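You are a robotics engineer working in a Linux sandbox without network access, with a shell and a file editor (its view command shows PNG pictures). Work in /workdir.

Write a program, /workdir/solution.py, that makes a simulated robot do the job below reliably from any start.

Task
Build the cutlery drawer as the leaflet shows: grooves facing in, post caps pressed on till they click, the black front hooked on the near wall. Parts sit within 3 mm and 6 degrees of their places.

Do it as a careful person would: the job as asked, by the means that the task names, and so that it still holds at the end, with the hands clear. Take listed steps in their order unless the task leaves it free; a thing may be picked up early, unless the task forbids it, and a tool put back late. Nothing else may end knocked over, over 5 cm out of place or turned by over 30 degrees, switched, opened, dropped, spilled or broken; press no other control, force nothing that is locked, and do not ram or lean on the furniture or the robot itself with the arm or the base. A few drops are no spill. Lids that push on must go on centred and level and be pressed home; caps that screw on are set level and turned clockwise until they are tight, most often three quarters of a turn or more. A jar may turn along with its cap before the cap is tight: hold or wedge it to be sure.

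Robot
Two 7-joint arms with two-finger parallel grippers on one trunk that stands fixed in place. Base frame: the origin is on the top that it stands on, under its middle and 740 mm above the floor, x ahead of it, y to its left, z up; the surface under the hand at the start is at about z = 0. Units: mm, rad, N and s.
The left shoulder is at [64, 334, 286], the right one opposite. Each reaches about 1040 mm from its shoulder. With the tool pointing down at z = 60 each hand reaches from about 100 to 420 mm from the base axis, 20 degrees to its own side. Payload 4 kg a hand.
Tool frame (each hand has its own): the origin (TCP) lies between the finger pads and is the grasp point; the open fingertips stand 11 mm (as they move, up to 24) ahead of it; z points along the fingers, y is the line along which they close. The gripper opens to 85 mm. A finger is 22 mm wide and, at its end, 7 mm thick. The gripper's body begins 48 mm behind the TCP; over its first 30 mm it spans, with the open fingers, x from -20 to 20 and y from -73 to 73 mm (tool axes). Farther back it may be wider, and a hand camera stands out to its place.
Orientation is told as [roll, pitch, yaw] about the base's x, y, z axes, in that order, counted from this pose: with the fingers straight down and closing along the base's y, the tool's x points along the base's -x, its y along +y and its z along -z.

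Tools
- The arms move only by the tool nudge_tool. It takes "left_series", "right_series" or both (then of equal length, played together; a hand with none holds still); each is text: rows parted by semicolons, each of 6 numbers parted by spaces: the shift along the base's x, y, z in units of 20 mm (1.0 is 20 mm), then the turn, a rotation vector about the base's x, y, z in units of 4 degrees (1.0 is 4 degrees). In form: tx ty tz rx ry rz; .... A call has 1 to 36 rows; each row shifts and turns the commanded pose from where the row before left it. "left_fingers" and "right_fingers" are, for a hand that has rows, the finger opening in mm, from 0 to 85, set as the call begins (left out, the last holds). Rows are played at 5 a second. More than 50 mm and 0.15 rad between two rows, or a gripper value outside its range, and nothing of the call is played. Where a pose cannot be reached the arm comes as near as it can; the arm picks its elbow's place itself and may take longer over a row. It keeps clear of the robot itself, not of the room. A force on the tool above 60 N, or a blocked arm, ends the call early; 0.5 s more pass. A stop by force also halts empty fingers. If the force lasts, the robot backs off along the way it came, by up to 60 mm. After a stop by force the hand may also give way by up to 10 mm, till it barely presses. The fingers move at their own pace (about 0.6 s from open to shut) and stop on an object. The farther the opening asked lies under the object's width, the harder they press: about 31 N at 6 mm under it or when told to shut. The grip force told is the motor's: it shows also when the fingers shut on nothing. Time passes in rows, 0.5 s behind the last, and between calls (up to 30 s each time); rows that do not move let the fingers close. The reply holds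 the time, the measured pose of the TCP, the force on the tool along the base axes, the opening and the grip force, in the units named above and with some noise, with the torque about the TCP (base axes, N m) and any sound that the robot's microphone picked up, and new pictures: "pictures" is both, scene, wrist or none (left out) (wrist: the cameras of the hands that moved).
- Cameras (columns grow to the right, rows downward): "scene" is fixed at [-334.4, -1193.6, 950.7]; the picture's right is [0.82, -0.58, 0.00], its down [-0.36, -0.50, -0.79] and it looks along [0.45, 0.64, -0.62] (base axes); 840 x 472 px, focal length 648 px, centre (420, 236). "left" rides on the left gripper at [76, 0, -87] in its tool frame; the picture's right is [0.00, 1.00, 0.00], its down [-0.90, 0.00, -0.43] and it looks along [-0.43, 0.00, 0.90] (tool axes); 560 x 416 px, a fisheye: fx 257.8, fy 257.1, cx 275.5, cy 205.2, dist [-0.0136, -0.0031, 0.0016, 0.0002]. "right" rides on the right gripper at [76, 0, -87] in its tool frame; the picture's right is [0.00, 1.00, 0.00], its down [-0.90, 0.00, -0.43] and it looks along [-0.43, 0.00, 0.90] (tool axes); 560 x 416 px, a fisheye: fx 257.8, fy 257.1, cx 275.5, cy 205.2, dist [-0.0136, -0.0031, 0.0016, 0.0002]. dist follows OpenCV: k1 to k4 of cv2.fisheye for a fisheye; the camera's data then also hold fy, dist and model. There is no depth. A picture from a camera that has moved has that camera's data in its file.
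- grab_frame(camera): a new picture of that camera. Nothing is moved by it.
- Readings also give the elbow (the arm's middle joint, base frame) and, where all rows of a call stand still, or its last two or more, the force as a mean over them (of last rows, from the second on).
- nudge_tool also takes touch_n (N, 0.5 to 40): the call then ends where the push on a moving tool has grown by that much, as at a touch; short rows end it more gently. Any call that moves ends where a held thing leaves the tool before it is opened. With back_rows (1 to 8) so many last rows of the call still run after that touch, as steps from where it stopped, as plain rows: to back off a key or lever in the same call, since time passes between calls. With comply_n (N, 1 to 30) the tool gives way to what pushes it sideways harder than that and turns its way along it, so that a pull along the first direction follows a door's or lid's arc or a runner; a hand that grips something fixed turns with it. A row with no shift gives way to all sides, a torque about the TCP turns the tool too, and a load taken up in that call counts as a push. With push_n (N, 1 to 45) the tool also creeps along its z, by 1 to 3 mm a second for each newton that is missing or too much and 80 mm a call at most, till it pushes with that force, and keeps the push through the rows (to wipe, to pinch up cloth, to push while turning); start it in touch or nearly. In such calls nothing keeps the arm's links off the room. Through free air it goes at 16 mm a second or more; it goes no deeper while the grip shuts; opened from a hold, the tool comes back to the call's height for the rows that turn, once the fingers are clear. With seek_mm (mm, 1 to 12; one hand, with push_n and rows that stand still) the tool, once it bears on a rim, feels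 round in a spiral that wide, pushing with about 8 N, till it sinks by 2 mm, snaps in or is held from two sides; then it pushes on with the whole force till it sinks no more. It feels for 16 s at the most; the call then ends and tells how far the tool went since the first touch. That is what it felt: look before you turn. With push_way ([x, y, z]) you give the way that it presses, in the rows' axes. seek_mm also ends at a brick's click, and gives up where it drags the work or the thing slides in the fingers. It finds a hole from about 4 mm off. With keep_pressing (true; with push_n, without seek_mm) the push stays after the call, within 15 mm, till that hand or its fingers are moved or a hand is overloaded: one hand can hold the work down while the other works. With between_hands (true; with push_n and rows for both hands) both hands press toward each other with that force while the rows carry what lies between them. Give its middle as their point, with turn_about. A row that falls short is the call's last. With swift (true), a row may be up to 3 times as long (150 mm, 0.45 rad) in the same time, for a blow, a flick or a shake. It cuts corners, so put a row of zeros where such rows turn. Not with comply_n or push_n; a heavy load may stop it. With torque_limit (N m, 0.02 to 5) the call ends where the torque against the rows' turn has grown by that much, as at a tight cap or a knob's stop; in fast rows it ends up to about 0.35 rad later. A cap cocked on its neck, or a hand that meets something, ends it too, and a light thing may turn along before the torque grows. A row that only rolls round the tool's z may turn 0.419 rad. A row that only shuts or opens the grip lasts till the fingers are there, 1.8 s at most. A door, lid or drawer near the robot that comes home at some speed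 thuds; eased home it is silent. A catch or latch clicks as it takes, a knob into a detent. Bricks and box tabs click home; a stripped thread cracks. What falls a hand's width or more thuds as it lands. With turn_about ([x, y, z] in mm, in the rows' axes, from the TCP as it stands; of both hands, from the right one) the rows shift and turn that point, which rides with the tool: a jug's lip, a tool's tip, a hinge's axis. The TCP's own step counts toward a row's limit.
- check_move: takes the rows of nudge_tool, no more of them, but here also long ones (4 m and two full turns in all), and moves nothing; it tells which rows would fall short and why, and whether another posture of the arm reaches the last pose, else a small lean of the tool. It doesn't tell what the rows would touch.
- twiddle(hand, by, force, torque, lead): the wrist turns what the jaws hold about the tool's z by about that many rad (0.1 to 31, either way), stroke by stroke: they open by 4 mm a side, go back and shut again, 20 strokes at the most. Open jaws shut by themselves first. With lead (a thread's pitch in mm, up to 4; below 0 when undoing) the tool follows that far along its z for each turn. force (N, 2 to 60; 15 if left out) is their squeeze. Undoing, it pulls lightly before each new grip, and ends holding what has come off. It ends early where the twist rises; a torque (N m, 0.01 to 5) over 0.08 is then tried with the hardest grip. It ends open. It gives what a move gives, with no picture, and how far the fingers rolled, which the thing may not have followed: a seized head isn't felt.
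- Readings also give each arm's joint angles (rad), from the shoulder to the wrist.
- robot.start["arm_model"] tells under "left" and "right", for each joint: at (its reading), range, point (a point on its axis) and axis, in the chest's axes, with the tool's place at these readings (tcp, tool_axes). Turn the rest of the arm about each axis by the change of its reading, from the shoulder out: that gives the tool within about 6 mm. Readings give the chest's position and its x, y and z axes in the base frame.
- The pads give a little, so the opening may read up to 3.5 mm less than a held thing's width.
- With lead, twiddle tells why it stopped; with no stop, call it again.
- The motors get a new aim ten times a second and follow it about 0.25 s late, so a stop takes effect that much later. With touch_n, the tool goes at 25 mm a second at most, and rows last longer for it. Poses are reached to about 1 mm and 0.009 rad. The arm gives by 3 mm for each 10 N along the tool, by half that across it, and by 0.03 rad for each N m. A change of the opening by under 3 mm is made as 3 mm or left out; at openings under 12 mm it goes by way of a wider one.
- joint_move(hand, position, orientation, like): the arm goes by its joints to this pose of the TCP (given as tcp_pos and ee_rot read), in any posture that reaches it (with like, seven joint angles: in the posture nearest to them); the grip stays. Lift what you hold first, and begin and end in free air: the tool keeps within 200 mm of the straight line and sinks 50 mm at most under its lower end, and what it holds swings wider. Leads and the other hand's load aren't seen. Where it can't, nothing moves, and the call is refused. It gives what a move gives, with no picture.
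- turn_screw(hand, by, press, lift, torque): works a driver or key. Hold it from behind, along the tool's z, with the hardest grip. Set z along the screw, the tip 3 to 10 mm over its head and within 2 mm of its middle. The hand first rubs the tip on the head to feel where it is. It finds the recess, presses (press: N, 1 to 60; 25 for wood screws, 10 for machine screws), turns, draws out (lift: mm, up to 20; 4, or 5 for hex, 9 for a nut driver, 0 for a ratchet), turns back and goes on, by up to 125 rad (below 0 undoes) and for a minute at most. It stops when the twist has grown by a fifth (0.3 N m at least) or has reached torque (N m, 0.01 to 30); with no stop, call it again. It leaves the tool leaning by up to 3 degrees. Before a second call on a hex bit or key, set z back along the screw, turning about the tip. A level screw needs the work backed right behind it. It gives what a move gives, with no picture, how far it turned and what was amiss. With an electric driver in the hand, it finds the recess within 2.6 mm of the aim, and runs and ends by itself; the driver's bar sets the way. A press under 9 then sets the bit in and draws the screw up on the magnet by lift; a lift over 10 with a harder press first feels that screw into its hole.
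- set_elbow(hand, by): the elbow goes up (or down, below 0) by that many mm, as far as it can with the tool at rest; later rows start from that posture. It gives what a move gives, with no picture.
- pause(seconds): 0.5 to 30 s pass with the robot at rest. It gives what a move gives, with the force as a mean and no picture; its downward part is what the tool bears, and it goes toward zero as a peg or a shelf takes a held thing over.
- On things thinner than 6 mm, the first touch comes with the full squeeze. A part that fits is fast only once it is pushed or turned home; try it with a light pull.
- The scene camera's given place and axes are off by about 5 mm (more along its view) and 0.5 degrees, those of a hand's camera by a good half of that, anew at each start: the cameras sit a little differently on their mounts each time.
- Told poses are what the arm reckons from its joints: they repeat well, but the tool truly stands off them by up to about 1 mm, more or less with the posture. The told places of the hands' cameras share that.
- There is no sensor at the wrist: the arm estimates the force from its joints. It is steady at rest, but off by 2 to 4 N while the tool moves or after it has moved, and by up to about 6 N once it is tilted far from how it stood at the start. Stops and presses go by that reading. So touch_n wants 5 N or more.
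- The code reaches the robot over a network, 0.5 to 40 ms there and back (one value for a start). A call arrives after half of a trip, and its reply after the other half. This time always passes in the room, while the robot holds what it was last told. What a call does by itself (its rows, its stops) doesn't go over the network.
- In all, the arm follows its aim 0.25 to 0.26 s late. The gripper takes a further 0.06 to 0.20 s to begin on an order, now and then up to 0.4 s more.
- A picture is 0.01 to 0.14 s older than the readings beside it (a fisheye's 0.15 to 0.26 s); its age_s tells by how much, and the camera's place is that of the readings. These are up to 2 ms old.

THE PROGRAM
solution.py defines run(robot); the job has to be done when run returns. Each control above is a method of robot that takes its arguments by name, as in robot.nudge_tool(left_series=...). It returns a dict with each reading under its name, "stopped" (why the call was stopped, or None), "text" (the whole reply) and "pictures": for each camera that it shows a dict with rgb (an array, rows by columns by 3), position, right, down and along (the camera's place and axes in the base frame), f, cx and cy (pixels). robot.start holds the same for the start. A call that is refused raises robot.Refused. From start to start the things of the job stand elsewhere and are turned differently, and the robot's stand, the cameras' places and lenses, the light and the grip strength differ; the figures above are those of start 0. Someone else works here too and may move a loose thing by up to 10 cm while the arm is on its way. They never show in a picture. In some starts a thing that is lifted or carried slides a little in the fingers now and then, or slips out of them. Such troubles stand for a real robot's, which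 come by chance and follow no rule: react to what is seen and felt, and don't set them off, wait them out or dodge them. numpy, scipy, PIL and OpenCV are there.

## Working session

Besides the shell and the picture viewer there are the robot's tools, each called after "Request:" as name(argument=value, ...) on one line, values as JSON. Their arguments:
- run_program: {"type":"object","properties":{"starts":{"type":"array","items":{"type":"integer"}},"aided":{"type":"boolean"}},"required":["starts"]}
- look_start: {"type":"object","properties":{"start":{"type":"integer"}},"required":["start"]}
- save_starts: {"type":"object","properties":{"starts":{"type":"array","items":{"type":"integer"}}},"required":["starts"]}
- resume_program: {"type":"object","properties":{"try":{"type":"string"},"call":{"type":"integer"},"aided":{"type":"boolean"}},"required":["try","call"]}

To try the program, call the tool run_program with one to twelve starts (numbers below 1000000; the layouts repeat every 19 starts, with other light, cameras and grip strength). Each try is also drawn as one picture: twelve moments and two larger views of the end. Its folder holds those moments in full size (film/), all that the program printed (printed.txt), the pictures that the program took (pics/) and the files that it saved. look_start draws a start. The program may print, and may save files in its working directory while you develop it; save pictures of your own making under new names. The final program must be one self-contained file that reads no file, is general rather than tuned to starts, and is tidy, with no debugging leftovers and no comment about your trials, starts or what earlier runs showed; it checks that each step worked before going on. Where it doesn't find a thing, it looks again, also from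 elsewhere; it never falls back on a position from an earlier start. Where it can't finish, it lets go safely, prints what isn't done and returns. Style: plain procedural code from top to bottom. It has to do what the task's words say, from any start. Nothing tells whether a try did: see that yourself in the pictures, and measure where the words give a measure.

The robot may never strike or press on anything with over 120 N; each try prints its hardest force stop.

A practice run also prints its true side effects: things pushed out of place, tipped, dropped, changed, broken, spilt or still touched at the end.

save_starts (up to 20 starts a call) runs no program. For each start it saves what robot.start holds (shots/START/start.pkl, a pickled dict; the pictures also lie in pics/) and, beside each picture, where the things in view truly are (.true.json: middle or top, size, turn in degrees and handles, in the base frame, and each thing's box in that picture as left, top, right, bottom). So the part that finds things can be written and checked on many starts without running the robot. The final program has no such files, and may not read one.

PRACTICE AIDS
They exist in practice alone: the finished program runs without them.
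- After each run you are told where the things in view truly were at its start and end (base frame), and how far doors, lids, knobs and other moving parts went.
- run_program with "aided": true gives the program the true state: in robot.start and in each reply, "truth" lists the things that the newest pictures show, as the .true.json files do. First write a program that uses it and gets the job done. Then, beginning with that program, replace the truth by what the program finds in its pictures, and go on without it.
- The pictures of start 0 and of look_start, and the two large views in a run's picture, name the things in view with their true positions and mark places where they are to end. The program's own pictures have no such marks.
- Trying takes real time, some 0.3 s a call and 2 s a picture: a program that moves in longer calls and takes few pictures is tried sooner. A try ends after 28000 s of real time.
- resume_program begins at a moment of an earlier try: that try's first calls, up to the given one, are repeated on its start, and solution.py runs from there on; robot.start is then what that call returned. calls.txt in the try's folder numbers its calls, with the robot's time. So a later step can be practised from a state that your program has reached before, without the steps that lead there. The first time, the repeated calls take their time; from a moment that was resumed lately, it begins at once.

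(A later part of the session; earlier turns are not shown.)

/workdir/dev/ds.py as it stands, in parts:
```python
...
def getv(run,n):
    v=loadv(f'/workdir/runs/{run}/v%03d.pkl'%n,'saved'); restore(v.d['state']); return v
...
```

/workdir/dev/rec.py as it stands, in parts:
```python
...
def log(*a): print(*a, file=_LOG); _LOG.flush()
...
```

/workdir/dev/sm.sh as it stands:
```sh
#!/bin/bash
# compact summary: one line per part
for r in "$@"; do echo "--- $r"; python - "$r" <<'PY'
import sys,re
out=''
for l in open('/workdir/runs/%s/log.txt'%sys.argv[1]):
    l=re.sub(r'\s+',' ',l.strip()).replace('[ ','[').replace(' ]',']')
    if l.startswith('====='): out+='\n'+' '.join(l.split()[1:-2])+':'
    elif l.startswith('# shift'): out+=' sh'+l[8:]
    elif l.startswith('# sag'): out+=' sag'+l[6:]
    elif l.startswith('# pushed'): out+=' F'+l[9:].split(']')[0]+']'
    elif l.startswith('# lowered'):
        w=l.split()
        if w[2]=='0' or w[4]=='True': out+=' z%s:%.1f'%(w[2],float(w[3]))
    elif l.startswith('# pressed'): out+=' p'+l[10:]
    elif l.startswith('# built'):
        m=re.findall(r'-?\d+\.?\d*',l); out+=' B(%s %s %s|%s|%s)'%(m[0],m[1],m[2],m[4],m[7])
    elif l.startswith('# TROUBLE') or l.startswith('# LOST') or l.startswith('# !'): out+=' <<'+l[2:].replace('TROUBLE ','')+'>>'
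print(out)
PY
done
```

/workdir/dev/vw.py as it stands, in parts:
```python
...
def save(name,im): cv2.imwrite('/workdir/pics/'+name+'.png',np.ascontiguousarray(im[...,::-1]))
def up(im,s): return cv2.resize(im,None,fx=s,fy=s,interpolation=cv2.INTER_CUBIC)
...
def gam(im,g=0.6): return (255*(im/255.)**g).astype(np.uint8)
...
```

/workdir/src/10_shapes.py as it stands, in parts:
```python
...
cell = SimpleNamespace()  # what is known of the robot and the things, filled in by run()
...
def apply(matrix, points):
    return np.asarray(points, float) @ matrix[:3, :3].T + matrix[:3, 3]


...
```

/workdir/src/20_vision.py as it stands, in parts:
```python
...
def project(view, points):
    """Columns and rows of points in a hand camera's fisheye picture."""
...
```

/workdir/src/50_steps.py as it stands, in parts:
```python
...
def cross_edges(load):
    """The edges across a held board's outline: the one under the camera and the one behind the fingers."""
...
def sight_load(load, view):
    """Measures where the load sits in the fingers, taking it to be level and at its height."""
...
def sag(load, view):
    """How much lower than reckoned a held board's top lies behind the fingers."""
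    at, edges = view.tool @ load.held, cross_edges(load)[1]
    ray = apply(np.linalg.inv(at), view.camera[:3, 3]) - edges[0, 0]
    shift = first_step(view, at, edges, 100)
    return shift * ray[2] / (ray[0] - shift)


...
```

```bash
cd /workdir; bash dev/sm.sh 019_start68 | cut -c1-250;  bash dev/sm.sh 019_start69 | cut -c1-250 | head -12
```

```text
--- 019_start68
 <<!MODE end /workdir/runs/019_start68>>
0 long wall 80.2: sh0.26 sag0.76 F[-0.6 -1.1] z0:0.0 B(0.9 -0.4 -0.4|0.07|0.91)
1 long wall 138.9: sh-1.72 sag0.19 F[-0.2 -0.4] z0:0.2 B(1.2 0.5 -0.|-0.04|1.0)
2 short wall 182.2: sh-1.95 sag1.03 F[2.5 1.6] z0:-0.0 B(-0.5 -0.3 -1.5|-0.16|0.97)
3 short wall 237.1: sh-0.72 sag0.2 F[0.4 0.] z0:0.1 B(0.6 -0.7 -0.7|0.08|0.93)
4 long divider 275.9: sh0.18 sag0.19 F[-1.1 2.5] z0:0.3 B(0. -0.8 -0.4|-0.25|0.9)
5 cross divider 317.2: sh3.71 sag0.67 F[-0.7 -1.] F[-4.2 3.4] z0:6.5 B(-0.3 0.2 -0.3|-0.05|0.6)
6 cross divider 376.0: sh-0.74 sag0.23 F[0.7 1.9] F[-0.8 0.5] z0:-0.0 B(0.7 -0.5 1.3|0.05|0.94)
7 cross divider 432.5: sh0.0 sag0.69 F[0.6 0.9] F[-0.5 0.8] z0:0.0 B(-0.5 0. 0.7|0.36|0.95)
8 bin 483.7: sag0.0 F[1.3 1.5] F[2.9 -1.1] z0:0.0 B(-0.3 -1. -0.5|-0.45|0.98)
9 bin 537.3: sag0.0 F[0.7 -1.] F[-5.2 0.3] z0:38.4 <<the bin does not go into its place>> <<the right hand did not get there (it fell short)>> <<the right hand did not get there (it fell short)>> sag0.0 F[0. -0.2] F[-5.6 -3.1] z0:39.5 <<the bin does 
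--- 019_start69
 <<!MODE end /workdir/runs/019_start69>>
0 long wall 78.7: sh-0.33 sag0.55 F[0.1 0.8] z0:-0.4 B(-1. -0.3 0.3|-0.05|0.96)
1 long wall 135.9: sh-0.99 sag1.63 F[0.2 -5.] z0:-0.3 B(0.1 0.4 0.6|0.61|0.96)
2 short wall 180.7: sh-2.39 sag3.39 F[0.5 2.1] z0:-0.5 B(-0.5 -0.9 -0.4|-0.31|0.95)
3 short wall 226.0: sh0.97 sag1.53 F[0.7 0.] z0:-0.7 B(0. -0.7 0.1|-0.02|0.97)
4 long divider 265.4: sh0.42 sag1.46 F[-0.7 -1.7] z0:-0.5 B(0.6 -0.2 -0.4|-0.27|0.85)
5 cross divider 304.7: sh3.78 sag1.92 F[-3.1 -0.6] F[-3.2 2.] z0:16.5 <<the cross divider does not go into its place>> sh3.79 sag1.71 F[-1. 0.1] F[-5.6 4.4] z0:6.3 B(0.6 -0.3 3.6|0.06|0.74)
6 cross divider 425.1: sh-1.43 sag1.1 F[0.5 -0.9] F[1.4 1.8] z0:-0.5 B(0.2 -0.2 -0.2|-1.06|0.94)
7 cross divider 480.2: sh0.36 sag0.66 F[0.1 -1.3] F[-1.2 1.5] z0:-0.6 B(-0.9 -0.4 -0.9|0.75|0.96)
8 bin 531.3: sag0.0 F[-0.7 -1.8] F[-0.5 -0.7] z0:-0.2 B(0.5 0.9 -1.4|-0.23|1.0)
9 bin 579.1: <<!DROP bin [455. -274. 108.]>> <<dropped on purpose>> <<LOST [453. -272. 137.]>> <<the right hand did not get there (stopped in row 6 (right hand): the held thing left the tool; the commanded pose is now the measured one)>> <<LOST [431.
```

```bash
cd /workdir; cat dev/ds.py; grep -E "view .* take_aim|# sag|# shift|# held" runs/019_start70/log.txt | sed 's/  */ /g' | awk '/view/{printf "\n%s", $0; next} /held/{next} {printf " %s",$0}' | cut -c1-150 | head -60
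```

```text
# offline dataset access
import sys,pickle,glob,os,time
sys.path.insert(0,'/workdir/dev')
for f in sorted(glob.glob('/workdir/src/[1-9]*.py')): exec(compile(open(f).read(),f,'exec'))
from vw import save,up,grid,gam
cell.swing_sign={'left':-1,'right':1}; cell.drawer_for={}; cell.mount={h:np.eye(4) for h in HANDS}; cell.drawer=None; cell.shunned=[]; cell.slots=[]; cell.astray=[]
def loadv(f,mount=None):
    d=pickle.load(open(f,'rb')); p=dict(d['picture']); p['rgb']=cv2.imdecode(p['png'],cv2.IMREAD_COLOR)
    if mount=='saved': cell.mount[d['hand']]=d['mount']
    v=make_view(d['hand'],p,d['tool'],d['width']); v.tag=d['tag']; v.u8=p['rgb']; v.file=f; v.d=d; v.n=int(f[-7:-4]); return v
def views(run,mount=None): return [loadv(f,mount) for f in sorted(glob.glob(f'/workdir/runs/{run}/v[0-9]*.pkl'))]
def truth(run): return pickle.load(open(f'/workdir/runs/{run}/truth.pkl','rb'))
RUNS=['007_start0','007_start5']+['009_start%d'%k for k in (1,2,4,7,12,15,16,17)]
FORM={'long drawer wall':LONG_WALL,'short drawer wall':SHORT_WALL,'long divider':LONG_DIVIDER,'cross divider':CROSS_DIVIDER,'drawer bin':BIN,'post cap':CAP,'hook-on drawer front':FRONT}
def true_pose(t):
    f=FORM[t['name']]; c=t['centre']; z=t['foot_top_z'][0]; y=t['yaw']*DEG
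    if f is BIN: return pose(c[0],c[1],z,rz=y+np.pi/2)
    if f is FRONT: return pose(c[0],c[1],z,rz=y)@pose(0,2.5)
    if f in (LONG_WALL,SHORT_WALL): return pose(c[0],c[1],z,rz=y+np.pi)
    return pose(c[0],c[1],z,rz=y)
def true_things(run):
    T=truth(run); out=[]
    for t in T['things']:
        if t['name'] in FORM:
            p=true_pose(t)
            if not any(f is FORM[t['name']] and np.linalg.norm(q[:3,3]-p[:3,3])<5 for f,q in out): out.append((FORM[t['name']],p))
    return T['D'],out
def calviews(run):
    M=pickle.load(open('/workdir/dev/mounts.pkl','rb'))
    for h in HANDS: cell.mount[h]=M[run,h]
    return views(run)
def draw(v,things,s=2,crop=None,g=0.7,others=None):
    im=gam(up(v.u8,s),g).copy()
    for f,at in things:
        e=edges_in_view(v,f,at,[o for o in (things if others is None else others) if o[1] is not at])
        for u in project(v,apply(at,e[:,0])): cv2.circle(im,(int(round((u[0]+.5)*s-.5)),int(round((u[1]+.5)*s-.5))),0 if s<3 else 1,(255,0,255),-1)
    if crop: im=im[crop[1]*s:crop[3]*s,crop[0]*s:crop[2]*s]
    return im
def setwhite(V,D):
    cell.white={}
    for h in HANDS:
        v=[v for v in V if v.hand==h and v.tag=='cal'][0]
        P=apply(D,box_points([(-70,70,-110,110,12.2,12.3)],10)); ok=visible(v,P)
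        cell.white[h]=np.median(sample(v.rgb,project(v,P[ok])),0)
WANT=[LONG_WALL]*2+[SHORT_WALL]*2+[LONG_DIVIDER]+[CROSS_DIVIDER]*3+[BIN]*2+[CAP]*4+[FRONT]
np.set_printoptions(suppress=True, linewidth=200)
def trace(*a): print('#',*[round(float(x), 2) if isinstance(x, (float, np.floating)) else x for x in a])
def restore(s):
    for k,v in s.items(): setattr(cell,k,v)
    cell.built=[(FORMS[i],l) for i,l in s['built']]; cell.loose=[Part(FORMS[i],a) for i,a in s['loose']]
    cell.slots=[Part(FORMS[i],a) for i,a in s.get('slots',[])]; cell.searched=[]; cell.astray=[Part(FORMS[i],a) for i,a in s.get('astray2',[])]
    cell.load=s.get('load') and SimpleNamespace(**{**s['load'],'form':FORMS[s['load']['form']]})
def getv(run,n):
    v=loadv(f'/workdir/runs/{run}/v%03d.pkl'%n,'saved'); restore(v.d['state']); return v
def surveyviews(run):
    restore(pickle.load(open(f'/workdir/runs/{run}/s00.pkl','rb')))
    return [v for v in (loadv(f) for f in sorted(glob.glob(f'/workdir/runs/{run}/v[0-9]*.pkl'))[:19]) if v.tag=='look_over' and not v.d['state']['loose']]
def allviews(runs,pred):
    for run in runs:
        for f in sorted(glob.glob(f'/workdir/runs/{run}/v[0-9]*.pkl')):
            d=pickle.load(open(f,'rb'))
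            if pred(d): yield run,getv(run,int(f[-7:-4]))
def loadform(d): return (d['state'].get('load') or {}).get('form')
TN={v:k for k,v in FORM.items()}
def true_of(v,form,at):
    c=apply(at,(0,0,form.size[2]/2)); T=[t for t in v.d['truth'] if t['name']==TN[form]]
    return min(T,key=lambda t:np.linalg.norm(t['centre']-c)) if T else None
R15=['015_start%d'%k for k in (19,20,24,34,21,23,27,25)]
R13=['012_start0','012_start1','013_start0','013_start1','013_start5','013_start15']
def index(runs):
    out=[]
    for run in runs:
        p=f'/workdir/runs/{run}/index.pkl'
        if not os.path.exists(p):
            L=[]
            for f in sorted(glob.glob(f'/workdir/runs/{run}/v[0-9]*.pkl')):
                d=pickle.load(open(f,'rb')); L.append((int(f[-7:-4]),d['tag'],loadform(d),len(d['state']['built']),bool(d.get('truth')),d['tool'][2,3]))
            pickle.dump(L,open(p,'wb'))
        out+=[(run,*r) for r in pickle.load(open(p,'rb'))]
    return out

 view 16 take_aim true-est [0.2 0.5 0.1] tilt 0 foot [95.0, 156.0] # shift -0.09 # sag 27.66
 view 17 take_aim true-est [-0.1 0.9 0.2] tilt 0 foot [104.0, 165.0] # shift -0.18 # sag 26.99
 view 18 take_aim true-est [-0.3 0.5 0.6] tilt 0 foot [105.0, 166.0] # shift -0.0 # sag 27.61
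 view 20 take_aim true-est [ 0.1 0.7 -6.7] tilt 0 foot [87.0, 148.0] # shift 0.63 # sag 6.71
 view 21 take_aim true-est [-1.7 0. -6.6] tilt 0 foot [97.0, 158.0] # shift -0.0 # sag 6.72
 view 22 take_aim true-est [-0.2 -0.3 -6.8] tilt 0 foot [97.0, 158.0] # shift 0.27 # sag 7.16
 view 24 take_aim true-est [-0.2 0.8 0.7] tilt 0 foot [95.0, 156.0] # shift 0.18 # sag 27.45
 view 25 take_aim true-est [0.1 0.5 0.1] tilt 0 foot [105.0, 165.0] # shift -0.09 # sag 27.45
 view 26 take_aim true-est [-0.1 0.7 0.1] tilt 0 foot [105.0, 165.0] # shift -0.18 # sag 26.15
 view 28 take_aim true-est [-0.5 0.4 -0.4] tilt 0 foot [96.0, 157.0] # shift -0.36 # sag 0.59
 view 31 take_aim true-est [-0.1 0. -5.8] tilt 0 foot [89.0, 150.0] # shift 1.72 # sag 5.81
 view 32 take_aim true-est [-1.8 -0.3 -6. ] tilt 0 foot [99.0, 159.0] # shift 1.63 # sag 5.81
 view 33 take_aim true-est [-2. -1. -6.4] tilt 0 foot [99.0, 159.0] # shift 1.36 # sag 6.02
 view 35 take_aim true-est [ 0.2 -0.9 0.4] tilt 0 foot [94.0, 155.0] # shift 0.36 # sag 0.0
 view 38 take_aim true-est [ 0.6 -0.1 0.3] tilt 0 foot [95.0, 155.0] # shift 0.48 # sag 5.98
 view 39 take_aim true-est [ 0.6 -0.1 0.4] tilt 0 foot [104.0, 165.0] # shift 1.14 # sag 5.51
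 view 40 take_aim true-est [ 1.5 -0.3 -0.3] tilt 0 foot [105.0, 166.0] # shift 0.0 # sag 6.46
 view 42 take_aim true-est [0.3 0.4 0.2] tilt 0 foot [94.0, 155.0] # shift 0.84 # sag 6.9
 view 43 take_aim true-est [ 0.7 -0.2 0.4] tilt 0 foot [104.0, 165.0] # shift 1.32 # sag 5.95
 view 44 take_aim true-est [ 1.4 -0.1 0.5] tilt 0 foot [104.0, 165.0] # shift 0.19 # sag 7.16
 view 46 take_aim true-est [ 0.4 0. -18.9] tilt 0 foot [75.0, 136.0] # shift -2.06 # sag 20.72
 view 47 take_aim true-est [ -1.6 -0.6 -19.8] tilt 1 foot [85.0, 146.0] # shift -0.47 # sag 19.69
 view 48 take_aim true-est [ -0.1 0.3 -18.8] tilt 1 foot [86.0, 146.0] # shift -2.35 # sag 20.46
 view 50 take_aim true-est [ 0.3 0.6 -0.1] tilt 0 foot [95.0, 156.0] # shift 0.75 # sag 6.45
 view 51 take_aim true-est [ 1.4 -0.2 0.3] tilt 0 foot [105.0, 165.0] # shift 1.51 # sag 5.72
 view 52 take_aim true-est [ 2.7 -0.1 -0. ] tilt 0 foot [105.0, 165.0] # shift -0.38 # sag 7.18
 view 54 take_aim true-est [-0.1 0.1 0.7] tilt 0 foot [95.0, 156.0] # shift 0.94 # sag 6.21
 view 55 take_aim true-est [ 0.6 -0.2 0.7] tilt 0 foot [105.0, 166.0] # shift 1.7 # sag 5.27
 view 56 take_aim true-est [2. 0.1 0.4] tilt 0 foot [105.0, 166.0] # shift -0.19 # sag 6.7
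 view 58 take_aim true-est [ -0. -0.1 -14.2] tilt 0 foot [81.0, 141.0] # shift -1.04 # sag 15.02
 view 59 take_aim true-est [ -0.4 -0.1 -14. ] tilt 0 foot [91.0, 151.0] # shift -0.28 # sag 14.43
 view 60 take_aim true-est [ 0.4 -0.1 -14.3] tilt 0 foot [91.0, 151.0] # shift -1.22 # sag 15.59
 view 74 take_aim true-est [-0.1 0.7 0. ] tilt 1 foot [95.0, 156.0] # shift 0.84 # sag 6.67
 view 75 take_aim true-est [ 1. -0.6 0.3] tilt 0 foot [104.0, 165.0] # shift 1.58 # sag 5.94
 view 76 take_aim true-est [ 2. -0.5 -0.2] tilt 0 foot [105.0, 166.0] # shift 0.09 # sag 6.92
 view 107 take_aim true-est [ 0.5 0.4 -0.4] tilt 180 foot [95.0, 156.0] # shift 0.19 # sag 5.52
 view 108 take_aim true-est [0.4 0.1 0.1] tilt 180 foot [104.0, 165.0] # shift 0.76 # sag 5.26
 view 109 take_aim true-est [ 1.4 -0. -0.3] tilt 180 foot [105.0, 166.0] # shift -0.38 # sag 5.99
 view 111 take_aim true-est [ 0.1 0.8 -0.5] tilt 180 foot [94.0, 155.0] # shift 1.13 # sag 7.17
 view 112 take_aim true-est [ 1. 0.3 -0.6] tilt 180 foot [105.0, 166.0] # shift 1.7 # sag 6.44
 view 113 take_aim true-est [ 1.5 0.7 -0.5] tilt 180 foot [105.0, 166.0] # shift 0.66 # sag 7.18
 view 115 take_aim true-est [-0.3 0.4 0.7] tilt 180 foot [95.0, 156.0] # shift 1.32 # sag 5.98
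 view 116 take_aim true-est [ 1.2 0.3 -0.2] tilt 180 foot [105.0, 166.0] # shift 1.51 # sag 5.73
 view 117 take_aim true-est [ 1.1 -0.6 0.2] tilt 180 foot [105.0, 165.0] # shift 0.0 # sag 6.95
```

```bash
cd /workdir; cat > /tmp/s.py <<'EOF'
exec(open('/workdir/dev/ds.py').read())
ims=[]
for a in sys.argv[1:]:
    run,n=a.split(':'); v=getv('019_start'+run if len(run)<4 else run,int(n)); L=cell.load
    trace=lambda *a:None
    sight_load(L,v); at=v.tool@L.held
    im=gam(up(v.u8,3),0.8).copy()
    for e in cross_edges(L):
        for u in project(v,apply(at,e[:,0])): cv2.circle(im,(int(round((u[0]+.5)*3-.5)),int(round((u[1]+.5)*3-.5))),1,(255,0,255),-1)
    ims.append(im[:, 205*3:345*3]); print(a,sag(L,v))
save('s',np.hstack(ims))
EOF
grep -n "def save" -A4 dev/vw.py; OMP_NUM_THREADS=1 python /tmp/s.py 70:16 70:38 69:31 68:31
```

```text
24:def save(name,im): cv2.imwrite('/workdir/pics/'+name+'.png',np.ascontiguousarray(im[...,::-1]))
25-def up(im,s): return cv2.resize(im,None,fx=s,fy=s,interpolation=cv2.INTER_CUBIC)
26-def grid(ims,n):
27-    h=max(i.shape[0] for i in ims); w=max(i.shape[1] for i in ims)
28-    G=np.zeros((h*((len(ims)+n-1)//n),w*n,3),np.uint8)
70:16 27.664869289203214
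70:38 5.981549367728765
69:31 -1.92118152367875
68:31 -0.6716486703866389
```

View /workdir/pics/s.png

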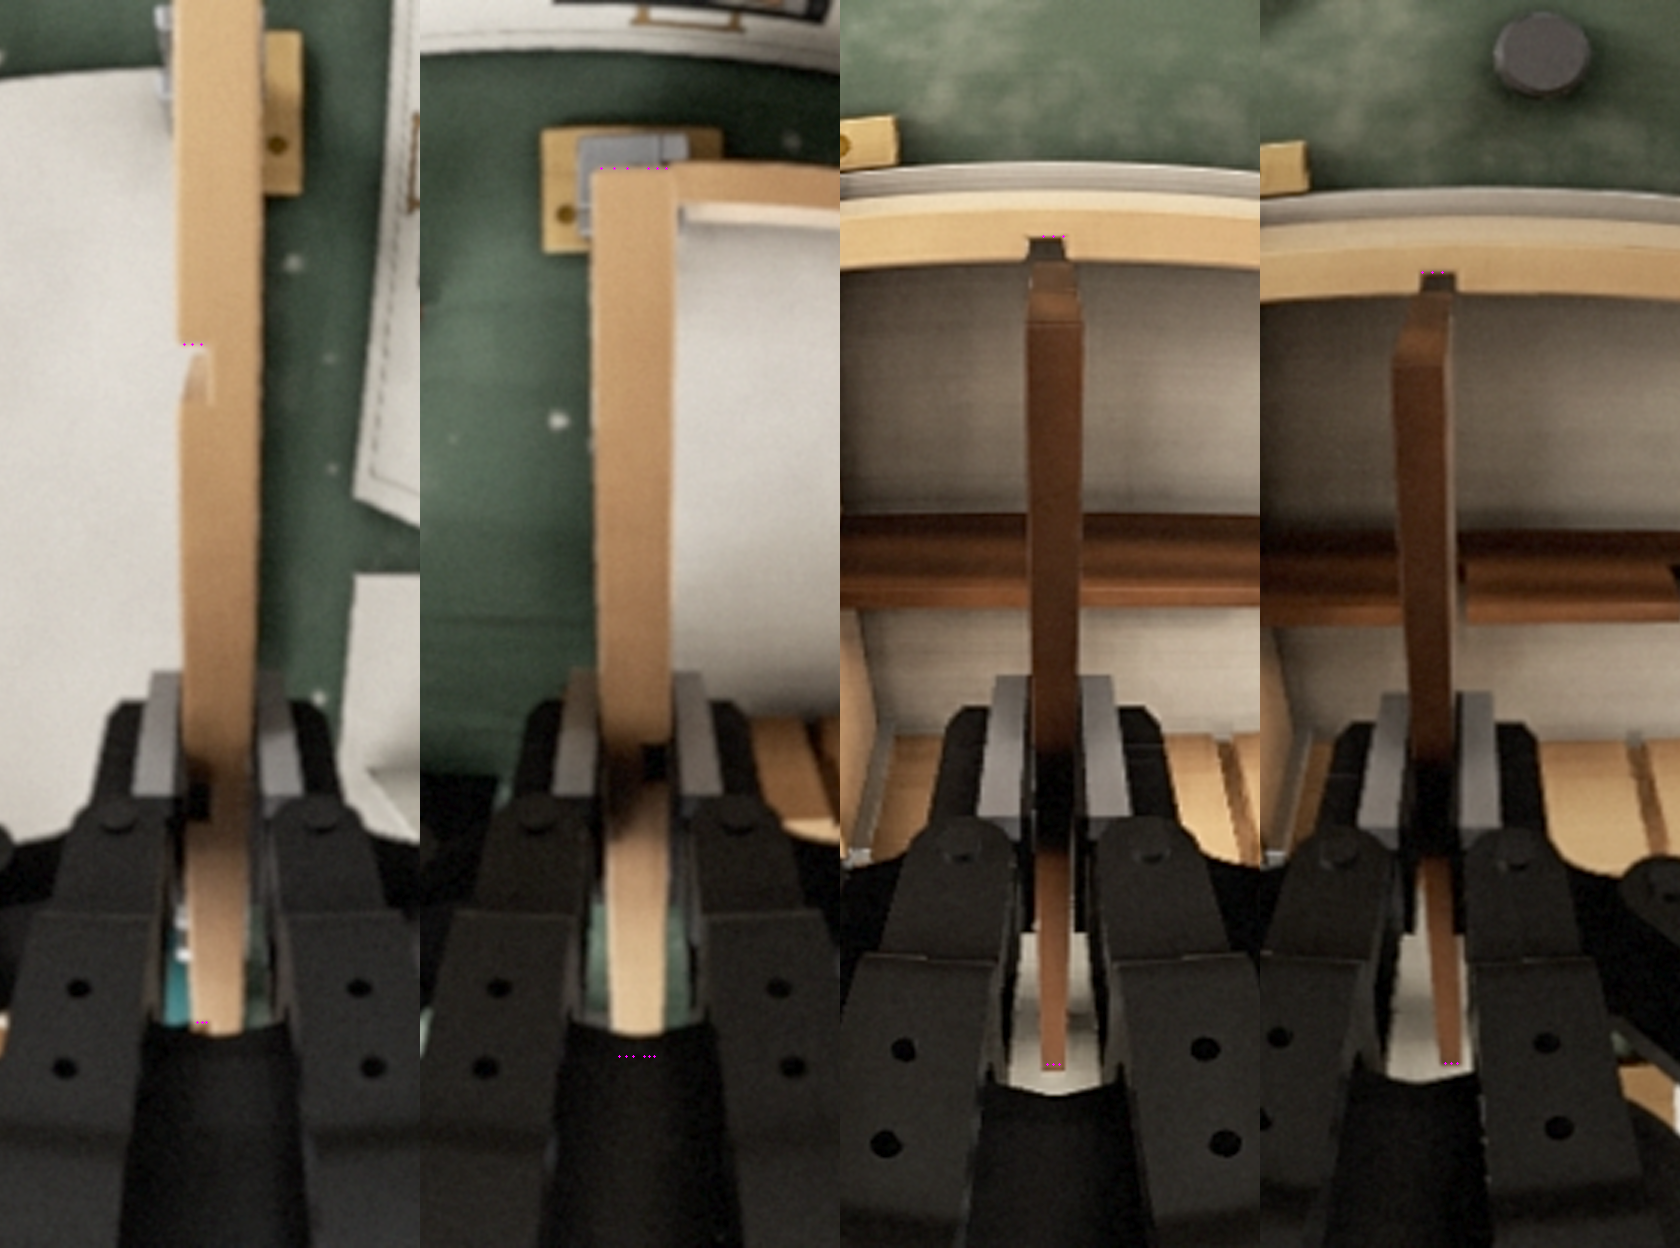

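```bash
cd /workdir; python dev/ev2.py 019_start66 019_start71 019_start72 019_start73 019_start74 019_start75 019_start76 019_start77 | cut -c1-260
```

```text
--- 019_start66 end
8 b t484: DROP 
   v47 L b[425 -43 39] (-89 -1 0) s1.1 T d[-1 0 0] t90 z0-79 R:b r55 sd0 
   v51 L b[423 -156 28] (-1 0 89) s1.22 T d[-2 -1 0] t0 z0-56
9 b t648: DROP 
   v63 L b[328 -151 38] (-16 -74 1) s1.21 T d[-1 0 1] t90 z0-76 R:b r79 sd1 
   v67 L b[423 -350 27] (0 1 89) s1.2 T d[-1 -1 0] t0 z0-56
10 pc t803: DROP 
   v79 L pc[182 56 7] (-5 -4 83) s0.71 
   v83 L pc[182 57 6] (3 -5 85) s0.68 
   v87 L pc[161 169 7] (-4 6 83) s0.65 
   v91 L pc[161 168 7] (-1 2 88) s0.69 
   v95 L pc[285 162 9] (58 7 -31) s0.22 
   v99 L pc[295 175 14] (-87 0 3) s0.79 T d[112 119 6] t0 z0-15 <<pc is not found where it was lost>>
11 pc t1123: DROP 
   v123 L pc[352 398 111] (15 30 -55) s0.54 
   v127 L pc[329 380 134] (-0 89 1) s0.55 
   v131 L pc[294 161 6] (-76 -0 -14) s0.26 
   v135 L pc[295 162 8] (-85 0 -5) s0.76 
   v139 L pc[128 134 85] (-84 2 6) s0.22 
   v143 L pc[160 169 7] (7 2 83) s0.7 T d[-183 -19 -20] t90 z11-44 <<pc is not found where it was lost>>
12 pc t1407: <<no hand can take pc straight to its place>> T d[-318 -131 -72] t0 z72-87
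--- 019_start71 end
8 b t479: DROP 
   v47 L b[532 -32 28] (-1 -85 5) s1.22 T d[0 0 -2] t86 z0-61 R:b r79 R:b l55 sd2 
   v51 L b[424 -123 46] (25 64 7) s0.52 
   v55 L b[410 -144 27] (2 -88 1) s0.62 
   v63 L b[417 -129 33] (-11 -79 1) s0.27 
   v67 L b[411 -144 27] (0 -89 1) s0.71 
   v71 L b[434 -160 54] (-29 40 37) s0.39 
   v75 L b[425 -157 45] (38 -2 52) s0.33 
   v79 L b[217 -2 65] (-14 73 -9) s0.12 
   v83 L b[228 -25 181] (18 -3 71) s0.13 T d[-197 129 153] t0 z0-56 <<b is not found where it was lost>>
10 pc t953: DROP 
   v105 L pc[296 129 11] (-88 -0 -2) s0.11 
   v109 L pc[296 158 7] (-80 -0 -10) s0.72 
   v113 L pc[293 121 22] (43 -44 -13) s0.24 
   v117 L pc[288 163 14] (72 -18 0) s0.23 
   v121 L pc[450 306 11] (-10 8 77) s0.43 
   v125 L pc[457 307 21] (77 0 13) s0.49 T d[88 160 2] t0 z12-27 <<pc is not found where it was lost>>
11 pc t1192: DROP 
   v144 L pc[254 284 5] (4 6 83) s1.06 T d[0 -1 -2] t0 z0-15 R:pc r24 sd0 
   v148 L pc[469 -287 5] (-1 4 86) s1.1 T d[0 0 -2] t0 z0-15
13 pc t1409: <<no hand can take pc straight to its place>> T d[169 -326 -74] t0 z72-87
--- 019_start72 end
5 cd t332: <<cd is not in the fingers>> 
   v38 L cd[263 -568 24] (0 -1 89) s1.05 T d[1 0 -1] t0 z4-46 <<cd has slid in the fingers>> sd1
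6 cd t470: <<the right hand did not get there (stopped in row 5 (right hand): the held thing left the tool>> 
   v54 L cd[265 -615 17] (-0 89 1) s1.2 T d[0 0 -1] t90 z16-22 R:cd r42 R:cd l6 sd1 
   v58 L cd[106 -150 19] (-0 -1 89) s1.14 T d[1 0 -2] t0 z0-42
8 b t743: <<b is not in the fingers>> 
   v73 L b[329 -788 27] (1 1 89) s1.24 T d[0 0 -1] t0 z0-56
9 b t843: DROP 
   v85 L b[497 -541 28] (1 -89 -1) s1.04 T d[0 0 -2] t90 z3-58 R:b r56 R:b l55 sd0 
   v89 L b[104 -88 26] (0 89 -1) s1.1 T d[-2 -4 -1] t180 z0-56 R:b r56 R:b l55 sd0 
   v93 L b[103 -19 27] (0 -90 0) s1.09 T d[0 1 -1] t90 z0-55 R:b l56 R:b r55 <<b is not in the fingers>> 
   v101 L b[59 -745 27] (0 1 89) s1.22 T d[0 -1 -1] t0 z0-56
10 pc t1239: DROP 
   v113 L pc[247 -265 79] (1 -1 89) s1.03 T d[0 1 0] t0 z72-87 R:pc l24 sd1 
   v117 L pc[419 173 6] (2 2 87) s1.09 T d[-1 -1 -2] t0 z0-15
--- 019_start73 end
1 lw t147: <<lw has slid in the fingers>> sd6
2 sw t237: <<sw has slid in the fingers>> sd9
6 cd t481: <<cd has slid in the fingers>> sd10
10 pc t734: <<pc is not in the fingers>> 
   v69 L pc[255 26 7] (4 3 85) s1.13 T d[0 -1 0] t0 z0-15 <<the fingers met something on their way to pc>> 
   v78 L pc[255 26 7] (3 4 85) s1.14 T d[0 -1 0] t0 z0-15 <<the fingers met something on their way to pc>> 
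   v87 L pc[256 25 6] (4 5 84) s1.11 T d[0 -1 -1] t0 z0-15 <<the fingers met something on their way to pc>> 
   v96 L pc[255 26 8] (5 -4 84) s1.13 T d[0 -1 0] t0 z0-15
11 pc t1107: DROP 
   v108 L pc[247 189 7] (6 4 83) s1.14 T d[-1 -1 -1] t0 z0-15
13 pc t1340: <<pc is not in the fingers>> 
   v124 L pc[157 122 7] (6 -4 83) s1.15 T d[0 -1 -1] t0 z0-15
--- 019_start74 end
5 cd t316: <<cd does not go into its place>> sd-1
8 b t539: <<b is not in the fingers>> 
   v49 L b[99 9 28] (-0 0 90) s1.05 T d[-1 0 0] t0 z0-56
9 b t716: DROP 
   v61 L b[438 -67 27] (0 -0 90) s1.21 T d[-1 -1 0] t0 z0-56
11 pc t882: DROP 
   v77 L pc[499 281 8] (-85 -0 5) s0.76 
   v81 L pc[497 317 10] (-5 6 -82) s0.61 
   v85 L pc[148 89 134] (-82 2 8) s0.28 
   v89 L pc[114 40 14] (-81 1 9) s0.48 
   v93 L pc[222 282 6] (5 -4 83) s0.66 
   v97 L pc[222 282 7] (2 7 82) s0.68 T d[-148 162 -13] t0 z12-27 <<pc is not found where it was lost>>
12 pc t1204: DROP 
   v119 L pc[203 74 8] (3 7 82) s1.07 T d[0 -1 0] t0 z0-15
13 pc t1329: <<no hand can take pc straight to its place>> 
   v130 L pc[289 390 65] (-12 2 -77) s0.63 
   v134 L pc[287 390 60] (89 0 -1) s0.66 T d[-82 269 41] t0 z12-27
--- 019_start75 end
8 b t494: DROP 
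   v47 L b[397 -381 88] (29 -36 -41) s1.03 T d[17 0 1] t48 z33-141 R:b r56 R:b l55 <<the other hand did not get hold of b>> sd-0 
   v51 L b[379 -380 86] (33 -30 42) s1.16 T d[0 -1 0] t48 z33-141 R:b r55 sd-1 
   v55 L b[102 -736 27] (0 0 90) s1.21 T d[0 0 -1] t0 z0-56
9 b t734: DROP 
   v67 L b[14 -788 26] (0 90 0) s1.24 T d[1 0 -1] t90 z0-55 R:b r79 sd0 
   v71 L b[58 -735 27] (-0 0 90) s1.21 T d[0 0 -1] t0 z0-56
12 pc t979: DROP 
   v89 L pc[147 -248 11] (-86 0 4) s1.03 T d[0 -1 -1] t84 z-4-28 R:pc r24 sd2 
   v93 L pc[103 -734 7] (6 3 83) s1.09 T d[-1 0 -1] t0 z0-15 <<pc is not in the fingers>> 
   v102 L pc[58 -678 7] (5 6 82) s1.15 T d[0 0 -1] t0 z0-15
14 f t1272: DROP 
   v117 L f[163 -54 28] (0 54 36) s1.14 T d[2 0 2] t55 z-23-77 R:f r16 <<the right hand finds no clear way>> sd-0 
   v121 L f[163 -53 28] (0 54 36) s1.13 T d[2 0 2] t55 z-23-77 R:f r16
--- 019_start76 end
10 pc t594: DROP 
   v53 L pc[172 -262 7] (2 -6 84) s1.12 T d[0 2 -1] t0 z0-15 <<pc is not in the fingers>> 
   v62 L pc[190 -360 7] (2 2 87) s1.13 T d[0 0 -1] t0 z0-15
11 pc t817: DROP 
   v74 L pc[255 -131 20] (27 41 -38) s0.6 
   v78 L pc[249 -128 11] (-74 -0 16) s0.78 
   v82 L pc[190 -360 7] (2 4 86) s0.74 
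   v86 L pc[190 -360 6] (3 -7 82) s0.66 
   v90 L pc[448 -131 11] (-55 29 18) s0.68 
   v94 L pc[449 -170 10] (13 11 -73) s0.57 T d[163 87 -14] t0 z16-31 <<pc is not found where it was lost>> <<the left hand did not get there (it fell short)>> <<the left hand did not get there (it fell short)>> <<the left hand did not get there (it fell short)
12 pc t1200: DROP 
   v116 L pc[135 -213 12] (-89 -0 1) s1.06 T d[0 2 0] t90 z-2-25 R:pc r24 sd2 
   v120 L pc[420 174 8] (2 -1 87) s1.07 T d[0 0 0] t0 z0-15
13 pc t1385: <<no hand can take pc straight to its place>> 
   v131 L pc[412 85 9] (37 -53 0) s0.2 T d[162 234 -71] t0 z72-87
--- 019_start77 end
2 sw t182: <<sw has slid in the fingers>> sd2
6 cd t426: <<cd has slid in the fingers>> sd4
8 b t580: <<b is not in the fingers>> 
   v56 L b[272 -351 26] (1 0 89) s1.22 T d[-1 -1 -2] t0 z0-56 <<b does not go into its place>> sd-3
9 b t769: DROP 
   v70 L b[452 -159 26] (0 0 90) s1.22 T d[0 -2 -1] t0 z0-56
11 pc t925: DROP 
   v85 L pc[113 23 7] (-2 -7 83) s0.23 
   v89 L pc[114 24 135] (42 5 48) s0.39 
   v93 L pc[185 219 7] (-8 4 81) s0.53 
   v97 L pc[185 218 6] (-7 5 82) s0.56 
   v101 L pc[217 272 6] (4 -7 82) s0.59 
   v105 L pc[217 271 6] (-7 -0 83) s0.62 T d[-146 187 -13] t180 z12-27 <<pc is not found where it was lost>>
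12 pc t1219: DROP 
   v127 L pc[185 219 5] (5 5 83) s0.91 
   v131 L pc[185 219 5] (2 -0 88) s0.88 
   v134 L pc[40 -41 15] (-87 1 -3) s0.54 T d[-145 -262 8] t0 z0-15
```

```bash
cd /workdir; cat > /tmp/b.py <<'EOF'
import glob,re,collections,numpy as np
S=collections.defaultdict(list)
for f in sorted(glob.glob('/workdir/runs/01[6789]_*/log.txt')):
    form=None;z=None
    for l in open(f):
        if l.startswith('====='): form=' '.join(l.split()[2:-3])
        if l.startswith('# lowered 0'): z=float(l.split()[3])
        if l.startswith('# built'):
            m=re.findall(r'-?\d+\.?\d*',l); S[form].append((float(m[7]),float(m[2]),z,f.split('/')[3][:3]+'_'+f.split('/')[3][9:]))
for k,v in S.items():
    v.sort(); print(k,len(v),'median',v[len(v)//2][0],v[:7]); zs=sorted(x[2] for x in v); print('    z',zs[:3],zs[-6:])
EOF
python /tmp/b.py; grep -h -c "unwind" runs/019_*/log.txt | tr '\n' ' '; grep -h -A1 "unwind" runs/019_*/log.txt | cut -c1-200 | head -12
```

```text
long wall 68 median 0.96 [(0.91, -0.9, -0.25, '017_52'), (0.91, -0.4, 0.04, '019_68'), (0.92, -0.6, 0.02, '018_63'), (0.93, -0.2, -0.45, '018_59'), (0.93, -0.1, 0.18, '018_56'), (0.94, -0.6, -0.04, '016_47'), (0.94, -0.0, 0.56, '019_72')]
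    z [-0.7, -0.68, -0.62] [0.73, 0.75, 0.92, 3.79, 5.13, 5.19]
short wall 59 median 0.92 [(0.75, -1.1, 0.38, '019_72'), (0.76, -1.6, -0.07, '016_42'), (0.79, -1.3, 6.11, '018_56'), (0.81, -1.0, 0.21, '019_77'), (0.83, -1.1, 0.25, '017_52'), (0.83, 0.6, 2.13, '019_76'), (0.84, 0.2, -0.84, '016_44')]
    z [-0.84, -0.74, -0.7] [0.85, 0.94, 2.13, 4.56, 6.04, 6.11]
long divider 26 median 0.89 [(0.83, -1.6, -0.41, '016_42'), (0.85, -0.4, -0.49, '019_69'), (0.86, -1.0, 0.18, '019_72'), (0.86, -0.7, 0.75, '019_71'), (0.87, -0.3, 0.12, '018_57'), (0.87, -0.2, -0.32, '018_64'), (0.87, 0.7, 4.21, '016_49')]
    z [-0.49, -0.41, -0.39] [0.35, 0.54, 0.75, 2.98, 4.21, 5.38]
cross divider 66 median 0.94 [(0.6, -0.3, 6.52, '019_68'), (0.74, 3.6, 6.3, '019_69'), (0.75, 2.3, -0.03, '016_43'), (0.77, 1.4, 0.25, '019_77'), (0.79, 0.2, -0.15, '016_48'), (0.79, 0.9, -0.1, '019_74'), (0.79, 1.4, -0.03, '016_46')]
    z [-0.92, -0.92, -0.89] [0.55, 0.66, 0.67, 0.9, 6.3, 6.52]
bin 37 median 0.99 [(0.8, -1.4, -0.4, '019_74'), (0.94, -0.1, -0.04, '016_50'), (0.94, 0.9, 0.43, '019_71'), (0.96, -1.4, -0.09, '016_46'), (0.97, -2.3, -0.05, '019_72'), (0.97, -1.4, -0.45, '016_41'), (0.97, 2.6, -0.31, '019_66')]
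    z [-0.53, -0.5, -0.5] [0.11, 0.16, 0.43, 4.37, 5.65, 6.44]
post cap 58 median 0.88 [(0.69, 0.1, -0.06, '016_43'), (0.71, -0.7, 5.65, '016_50'), (0.71, 0.7, -0.09, '016_46'), (0.79, 0.9, -0.42, '016_42'), (0.8, -0.5, -0.28, '019_76'), (0.82, -0.4, -0.42, '016_42'), (0.82, 0.3, 0.06, '019_73')]
    z [-0.47, -0.47, -0.47] [0.16, 0.16, 5.65, 5.65, 5.65, 5.65]
front 9 median 0.84 [(0.77, 0.2, 0.78, '016_46'), (0.79, 0.3, 0.85, '016_43'), (0.82, -1.0, 0.71, '016_41'), (0.83, 0.4, 0.21, '016_49'), (0.84, 0.6, 0.09, '016_42'), (0.84, 0.8, 0.52, '016_50'), (0.9, -2.4, 0.5, '016_40')]
    z [0.09, 0.21, 0.5] [0.52, 0.71, 0.73, 0.78, 0.84, 0.85]
1 0 0 0 0 1 0 0 2 1 0 0 # unwind [1.843, -0.262, 2.538, 1.529, 0.15, 1.393, -0.312] [-0.78  0.25  0.    1.3   0.    1.6  -0.21]
# unwound [-0.855, 0.239, -0.093, 1.508, 0.028, 1.389, -0.234] time_s: 1063.7
--
# unwind [2.604, -0.262, -2.733, 1.492, -0.103, 1.412, -0.052] [-0.79  0.25  0.    1.3   0.    1.6  -0.22]
# unwound [2.604, -0.262, -2.733, 1.492, -0.103, 1.412, -0.052] time_s: 1433.3
--
# unwind [1.88, -0.262, 2.587, 1.522, 0.14, 1.396, -0.305] [-0.78  0.25  0.    1.3   0.    1.6  -0.22]
# unwound [-0.867, 0.244, -0.108, 1.503, 0.026, 1.395, -0.241] time_s: 601.3
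--
# unwind [1.623, -0.325, 2.206, 1.534, 0.262, 1.412, -0.431] [-0.79  0.25  0.    1.3   0.    1.6  -0.21]
# unwound [-0.777, 0.237, 0.019, 1.513, -0.007, 1.388, -0.199] time_s: 1444.0
--
```

```bash
cd /workdir; f() { sed 's/  */ /g; s/\[ /[/g' | cut -c1-${1:-230}; }; echo 73; awk '/===== 10 /,/===== 11 /' runs/019_start73/log.txt | grep -B5 -m2 -E "TROUBLE" | sed 's/ J [-0-9. ]*//' | f; echo 67; grep -B7 -A6 -m1 "fell short" runs/019_start67/log.txt | f 250
```

```text
73
 760.5 l 1 to [257.4 27. 86.9] err [-0.1 0.4 -0.5] [-0.2 0.1 -0.1] F [1.2, -1.0, -0.3] M [0.16, 0.18, 0.02] w 39.9 E 8
 761.5 l 2 to [257.4 27. 42.9] err [0. 0.3 -0.8] [-0.1 0.2 -0.1] F [1.7, -1.2, -0.1] M [0.18, 0.33, -0.03] w 39.9 E 7
 762.8 l 4 to [257.4 27. 26.9] err [0.3 0.3 0. ] [-0.2 0.1 -0.1] F [0.9, 0.7, 2.4] M [0.07, 0.19, -0.08] w 39.7 E 8{'touch_n': 7} 
 764.4 l 3 to [257.4 27. 26.9] err [-0.4 -0.4 0. ] [-0.1 -0.2 -0. ] F [1.3, 0.0, 1.1] M [0.06, 0.35, -0.11] w 23.1 E 6
 765.7 l 6 to [257.4 27. 126.9] err [-0.7 -0.2 -39.5] [-0.2 -0.2 -0. ] F [1.2, -1.3, -1.9] M [0.23, 0.24, -0.07] w 14.5 E 5['stopped in row 5 (left hand): the held thing left the tool']
# TROUBLE the post cap is not in the fingers
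--
# near 0.74 0.77
# pre post cap left [256.24 25.39 -0. 0. 0. 0. ] [-0. 0. -26.87 -0. 0. -3.14] 24.0
 823.7 l 1 to [256.2 25.4 86.9] err [0.8 -0.1 0. ] [-0.1 -0.1 -0. ] F [1.6, -0.8, 1.6] M [0.19, 0.41, -0.06] w 39.9 E 79
 824.6 l 2 to [256.2 25.4 42.9] err [0.1 0. -0.4] [-0.1 -0. -0. ] F [0.8, -1.2, 0.5] M [0.19, 0.27, 0.04] w 39.9 E 75
 826.2 l 4 to [256.2 25.4 26.9] err [0.2 1. 2.4] [-0.1 -0. -0. ] F [-0.1, 0.8, 0.8] M [0.11, 0.21, -0.01] w 39.7 E 72{'touch_n': 7} ['stopped in row 4 (left hand): the force on the tool changed by as much as was asked']
# TROUBLE the fingers met something on their way to the post cap
67
# elbow [-60. 123. 36.]
 1169.9 l 10 to [512.1 491.1 282.7] err [-0.8 -0.4 1.3] [0. -0.2 -0. ] F [1.2, -1.5, -0.6] M [0.2, 0.12, 0.11] w 85.2 E 25 J -0.2 0.4 0.3 1.4 -0.1 1.3 -1.2 
 1173.2 l 10 to [349.9 620.1 330. ] err [1.2 -0.7 1. ] [0.1 -0.2 -0.1] F [0.0, -1.2, -1.4] M [0.07, -0.23, 0.05] w 85.2 E 14 J -0.6 0.2 0.3 1.5 -0.1 1.4 -0.1 
# elbow [-291. -52. 195.]
 1175.2 r 11 to [244.3 -329.2 215.4] err [101.6 -292. 112.8] [-3.2 1.1 -80.1] F [-0.3, -1.1, 0.8] M [0.18, 0.12, 0.03] w 73.2 E 355 J 3.1 -1.0 -1.1 1.5 -1.0 2.0 0.9 
# elbow [-292. -52. 196.]
 1176.8 r 10 to [160.3 -89.9 104.9] err [184.8 -530.6 223.6] [-6.7 -1.8 -145.4] F [-0.2, -0.8, 0.9] M [0.07, 0.15, 0.08] w 73.2 E 354 J 3.1 -1.0 -1.1 1.5 -1.0 2.0 0.9 
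# TROUBLE the right hand did not get there (it fell short)
# elbow [-292. -51. 194.]
 1178.8 r 8 to [251.4 -311.1 236. ] err [93. -308.7 91.1] [0.2 -0. -17.5] F [-0.2, -0.7, 1.1] M [0.04, 0.14, 0.08] w 85.2 E 354 J 3.1 -1.0 -1.1 1.5 -1.0 2.0 0.9 
# elbow [-292. -52. 194.]
 1180.3 r 7 to [169.3 -40.8 155.5] err [174.6 -578.6 171.4] [0.4 -0.2 -32.7] F [-0.3, -0.8, 1.1] M [0.0, 0.15, 0.15] w 85.2 E 355 J 3.1 -1.0 -1.1 1.5 -1.0 2.0 0.9 
# elbow [-293. -51. 194.]
 1181.9 r 8 to [262.2 -421.3 264.3] err [80.5 -198. 61.6] [0.3 -0. -56.7] F [-0.6, -1.1, 1.0] M [0.12, 0.05, 0.06] w 85.2 E 357 J 3.1 -1.0 -1.1 1.5 -1.0 2.0 0.9 
```

```bash
cd /workdir; f() { sed 's/  */ /g; s/\[ /[/g' | cut -c1-${1:-230}; }; echo 68; grep -B5 -A4 -m1 "fell short" runs/019_start68/log.txt | f 250;  echo 76; grep -B5 -A9 -m1 "fell short" runs/019_start76/log.txt | f 250
```

```text
68
 596.9 r 4 to [472.9 -183.1 63.5] err [-0.1 -0.1 0.1] [-0. 0.2 -0.1] F [-0.3, -0.2, 0.5] M [-0.1, -0.13, -0.13] w 70.7 E 56 J 0.6 0.7 0.4 1.9 -0.3 0.7 -1.5 {'touch_n': 7} 
 598.8 r 3 to [472.9 -183.1 63.5] err [-0.2 -0.1 0.3] [0.3 -0.1 -0.1] F [0.6, 0.1, -1.4] M [-0.14, -0.03, -0.18] w 55.1 E 55 J 0.6 0.6 0.4 1.9 -0.4 0.7 -1.4 
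 600.5 r 6 to [472.9 -183.1 163.5] err [0.1 -0.1 1.7] [0.1 -0.1 0. ] F [-0.3, -0.6, -2.3] M [-0.01, 0.07, -0.04] w 55.1 E 53 J 0.6 0.5 0.4 1.8 -0.2 0.9 -1.5 
 603.1 r 7 to [451.4 -6.2 172.2] err [0.5 -0.6 0.4] [0.2 -0.3 -0.4] F [-1.0, -0.4, -2.1] M [-0.02, -0.17, -0.08] w 55.1 E 24 J 0.8 0.6 0.2 1.5 -0.1 1.1 -1.2 
 604.9 r 6 to [433.4 141.2 166. ] err [0.5 1.2 8.2] [0.1 -0.9 0. ] F [-2.0, -3.6, 8.2] M [-0.1, -0.19, -0.16] w 54.9 E 0 J 0.9 0.8 0.0 1.1 -0.0 1.3 -0.9 
# TROUBLE the right hand did not get there (it fell short)
 607.3 r 6 to [454.9 -35.4 182. ] err [0.2 -0.8 -7.8] [0.7 0.2 -0. ] F [2.2, -2.4, -2.5] M [0.2, 0.35, -0.04] w 54.9 E 26 J 0.8 0.6 0.2 1.6 -0.2 1.0 -1.3 
 608.8 r 5 to [472.7 -183.2 188.8] err [0. -1.4 -7.1] [0.7 0.1 -0.2] F [-0.4, 0.3, -1.5] M [-0.19, -0.1, -0.07] w 54.9 E 47 J 0.6 0.4 0.4 1.8 -0.2 1.0 -1.5 
# TROUBLE the right hand did not get there (it fell short)
 609.6 r 1 to [472.7 -183.2 188.8] err [0.6 0.4 -0.5] [0. -0. -0.2] F [1.0, 0.1, -1.7] M [-0.15, 0.12, -0.09] w 54.9 E 48 J 0.6 0.4 0.4 1.7 -0.2 1.0 -1.6 
76
 1077.5 l 3 to [168.2 103.5 230. ] err [0.4 -0.9 -0.7] [0.1 0.1 0.1] F [-0.9, -2.4, 0.3] M [0.24, -0.04, 0.07] w 84.9 E 4 J 0.3 -0.0 -0.8 2.1 -0.0 1.0 -1.9 
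 view 104 search_near 
 1098.2 l 7 to [181.3 -165.5 164.7] err [-0. -0.6 -1. ] [0.1 0.1 0.4] F [0.5, -2.6, 0.5] M [0.38, 0.19, 0.07] w 44.7 E 105 J 1.0 0.7 -0.6 1.5 0.4 1.1 -2.3 
# elbow [-102. -18. 21.]
 1100.7 l 6 to [190.4 -357.4 95.9] err [-4.9 91.2 43.5] [0.2 0.1 3.2] F [-1.0, -2.7, 0.5] M [0.35, -0.05, 0.13] w 44.7 E 54 J 1.2 0.9 -0.3 1.1 0.3 1.2 -2.1 
# TROUBLE the left hand did not get there (it fell short)
 1119.3 l 6 to [190.4 -357.4 95.9] err [-4.8 91.3 44.5] [-0. 0.1 33.2] F [-1.6, -3.9, 0.7] M [0.57, -0.11, 0.07] w 44.7 E 54 J 1.2 0.9 -0.3 1.1 0.3 1.2 -2.1 
# TROUBLE the left hand did not get there (it fell short)
 1141.4 l 10 to [190.4 -357.4 95.9] err [-3.8 81. 43.1] [0.1 0.2 56.1] F [-2.0, -1.9, -0.5] M [0.28, -0.31, -0.05] w 44.7 E 200 J 0.9 1.2 -1.3 1.0 1.1 1.6 -2.4 
# TROUBLE the left hand did not get there (it fell short)
# elbow [-168. -6. 110.]
 1163.2 l 8 to [243.3 35.1 205.2] err [-0.2 1.6 0.3] [-0.3 -0. 0.1] F [-1.3, -2.0, -1.0] M [0.27, -0.1, -0.07] w 44.7 E 311 J 0.1 0.9 -1.7 2.0 0.9 1.4 -2.7 
# elbow [-272. -63. 138.]
 1169.0 l 8 to [300.2 347. 271.8] err [-0.2 -0.8 0.2] [0.1 0.1 -0. ] F [-0.5, -2.6, -0.4] M [0.45, 0.06, -0.05] w 44.7 E 6 J -0.0 -0.1 0.0 2.1 0.0 1.2 -0.8 
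 1170.9 l 7 to [350. 619.9 330. ] err [-0.6 0.3 -0.5] [-0.5 0.1 0. ] F [-1.5, -3.8, -2.6] M [0.49, -0.09, -0.01] w 44.7 E 28 J -0.5 0.3 0.4 1.5 -0.1 1.4 -0.1 
```

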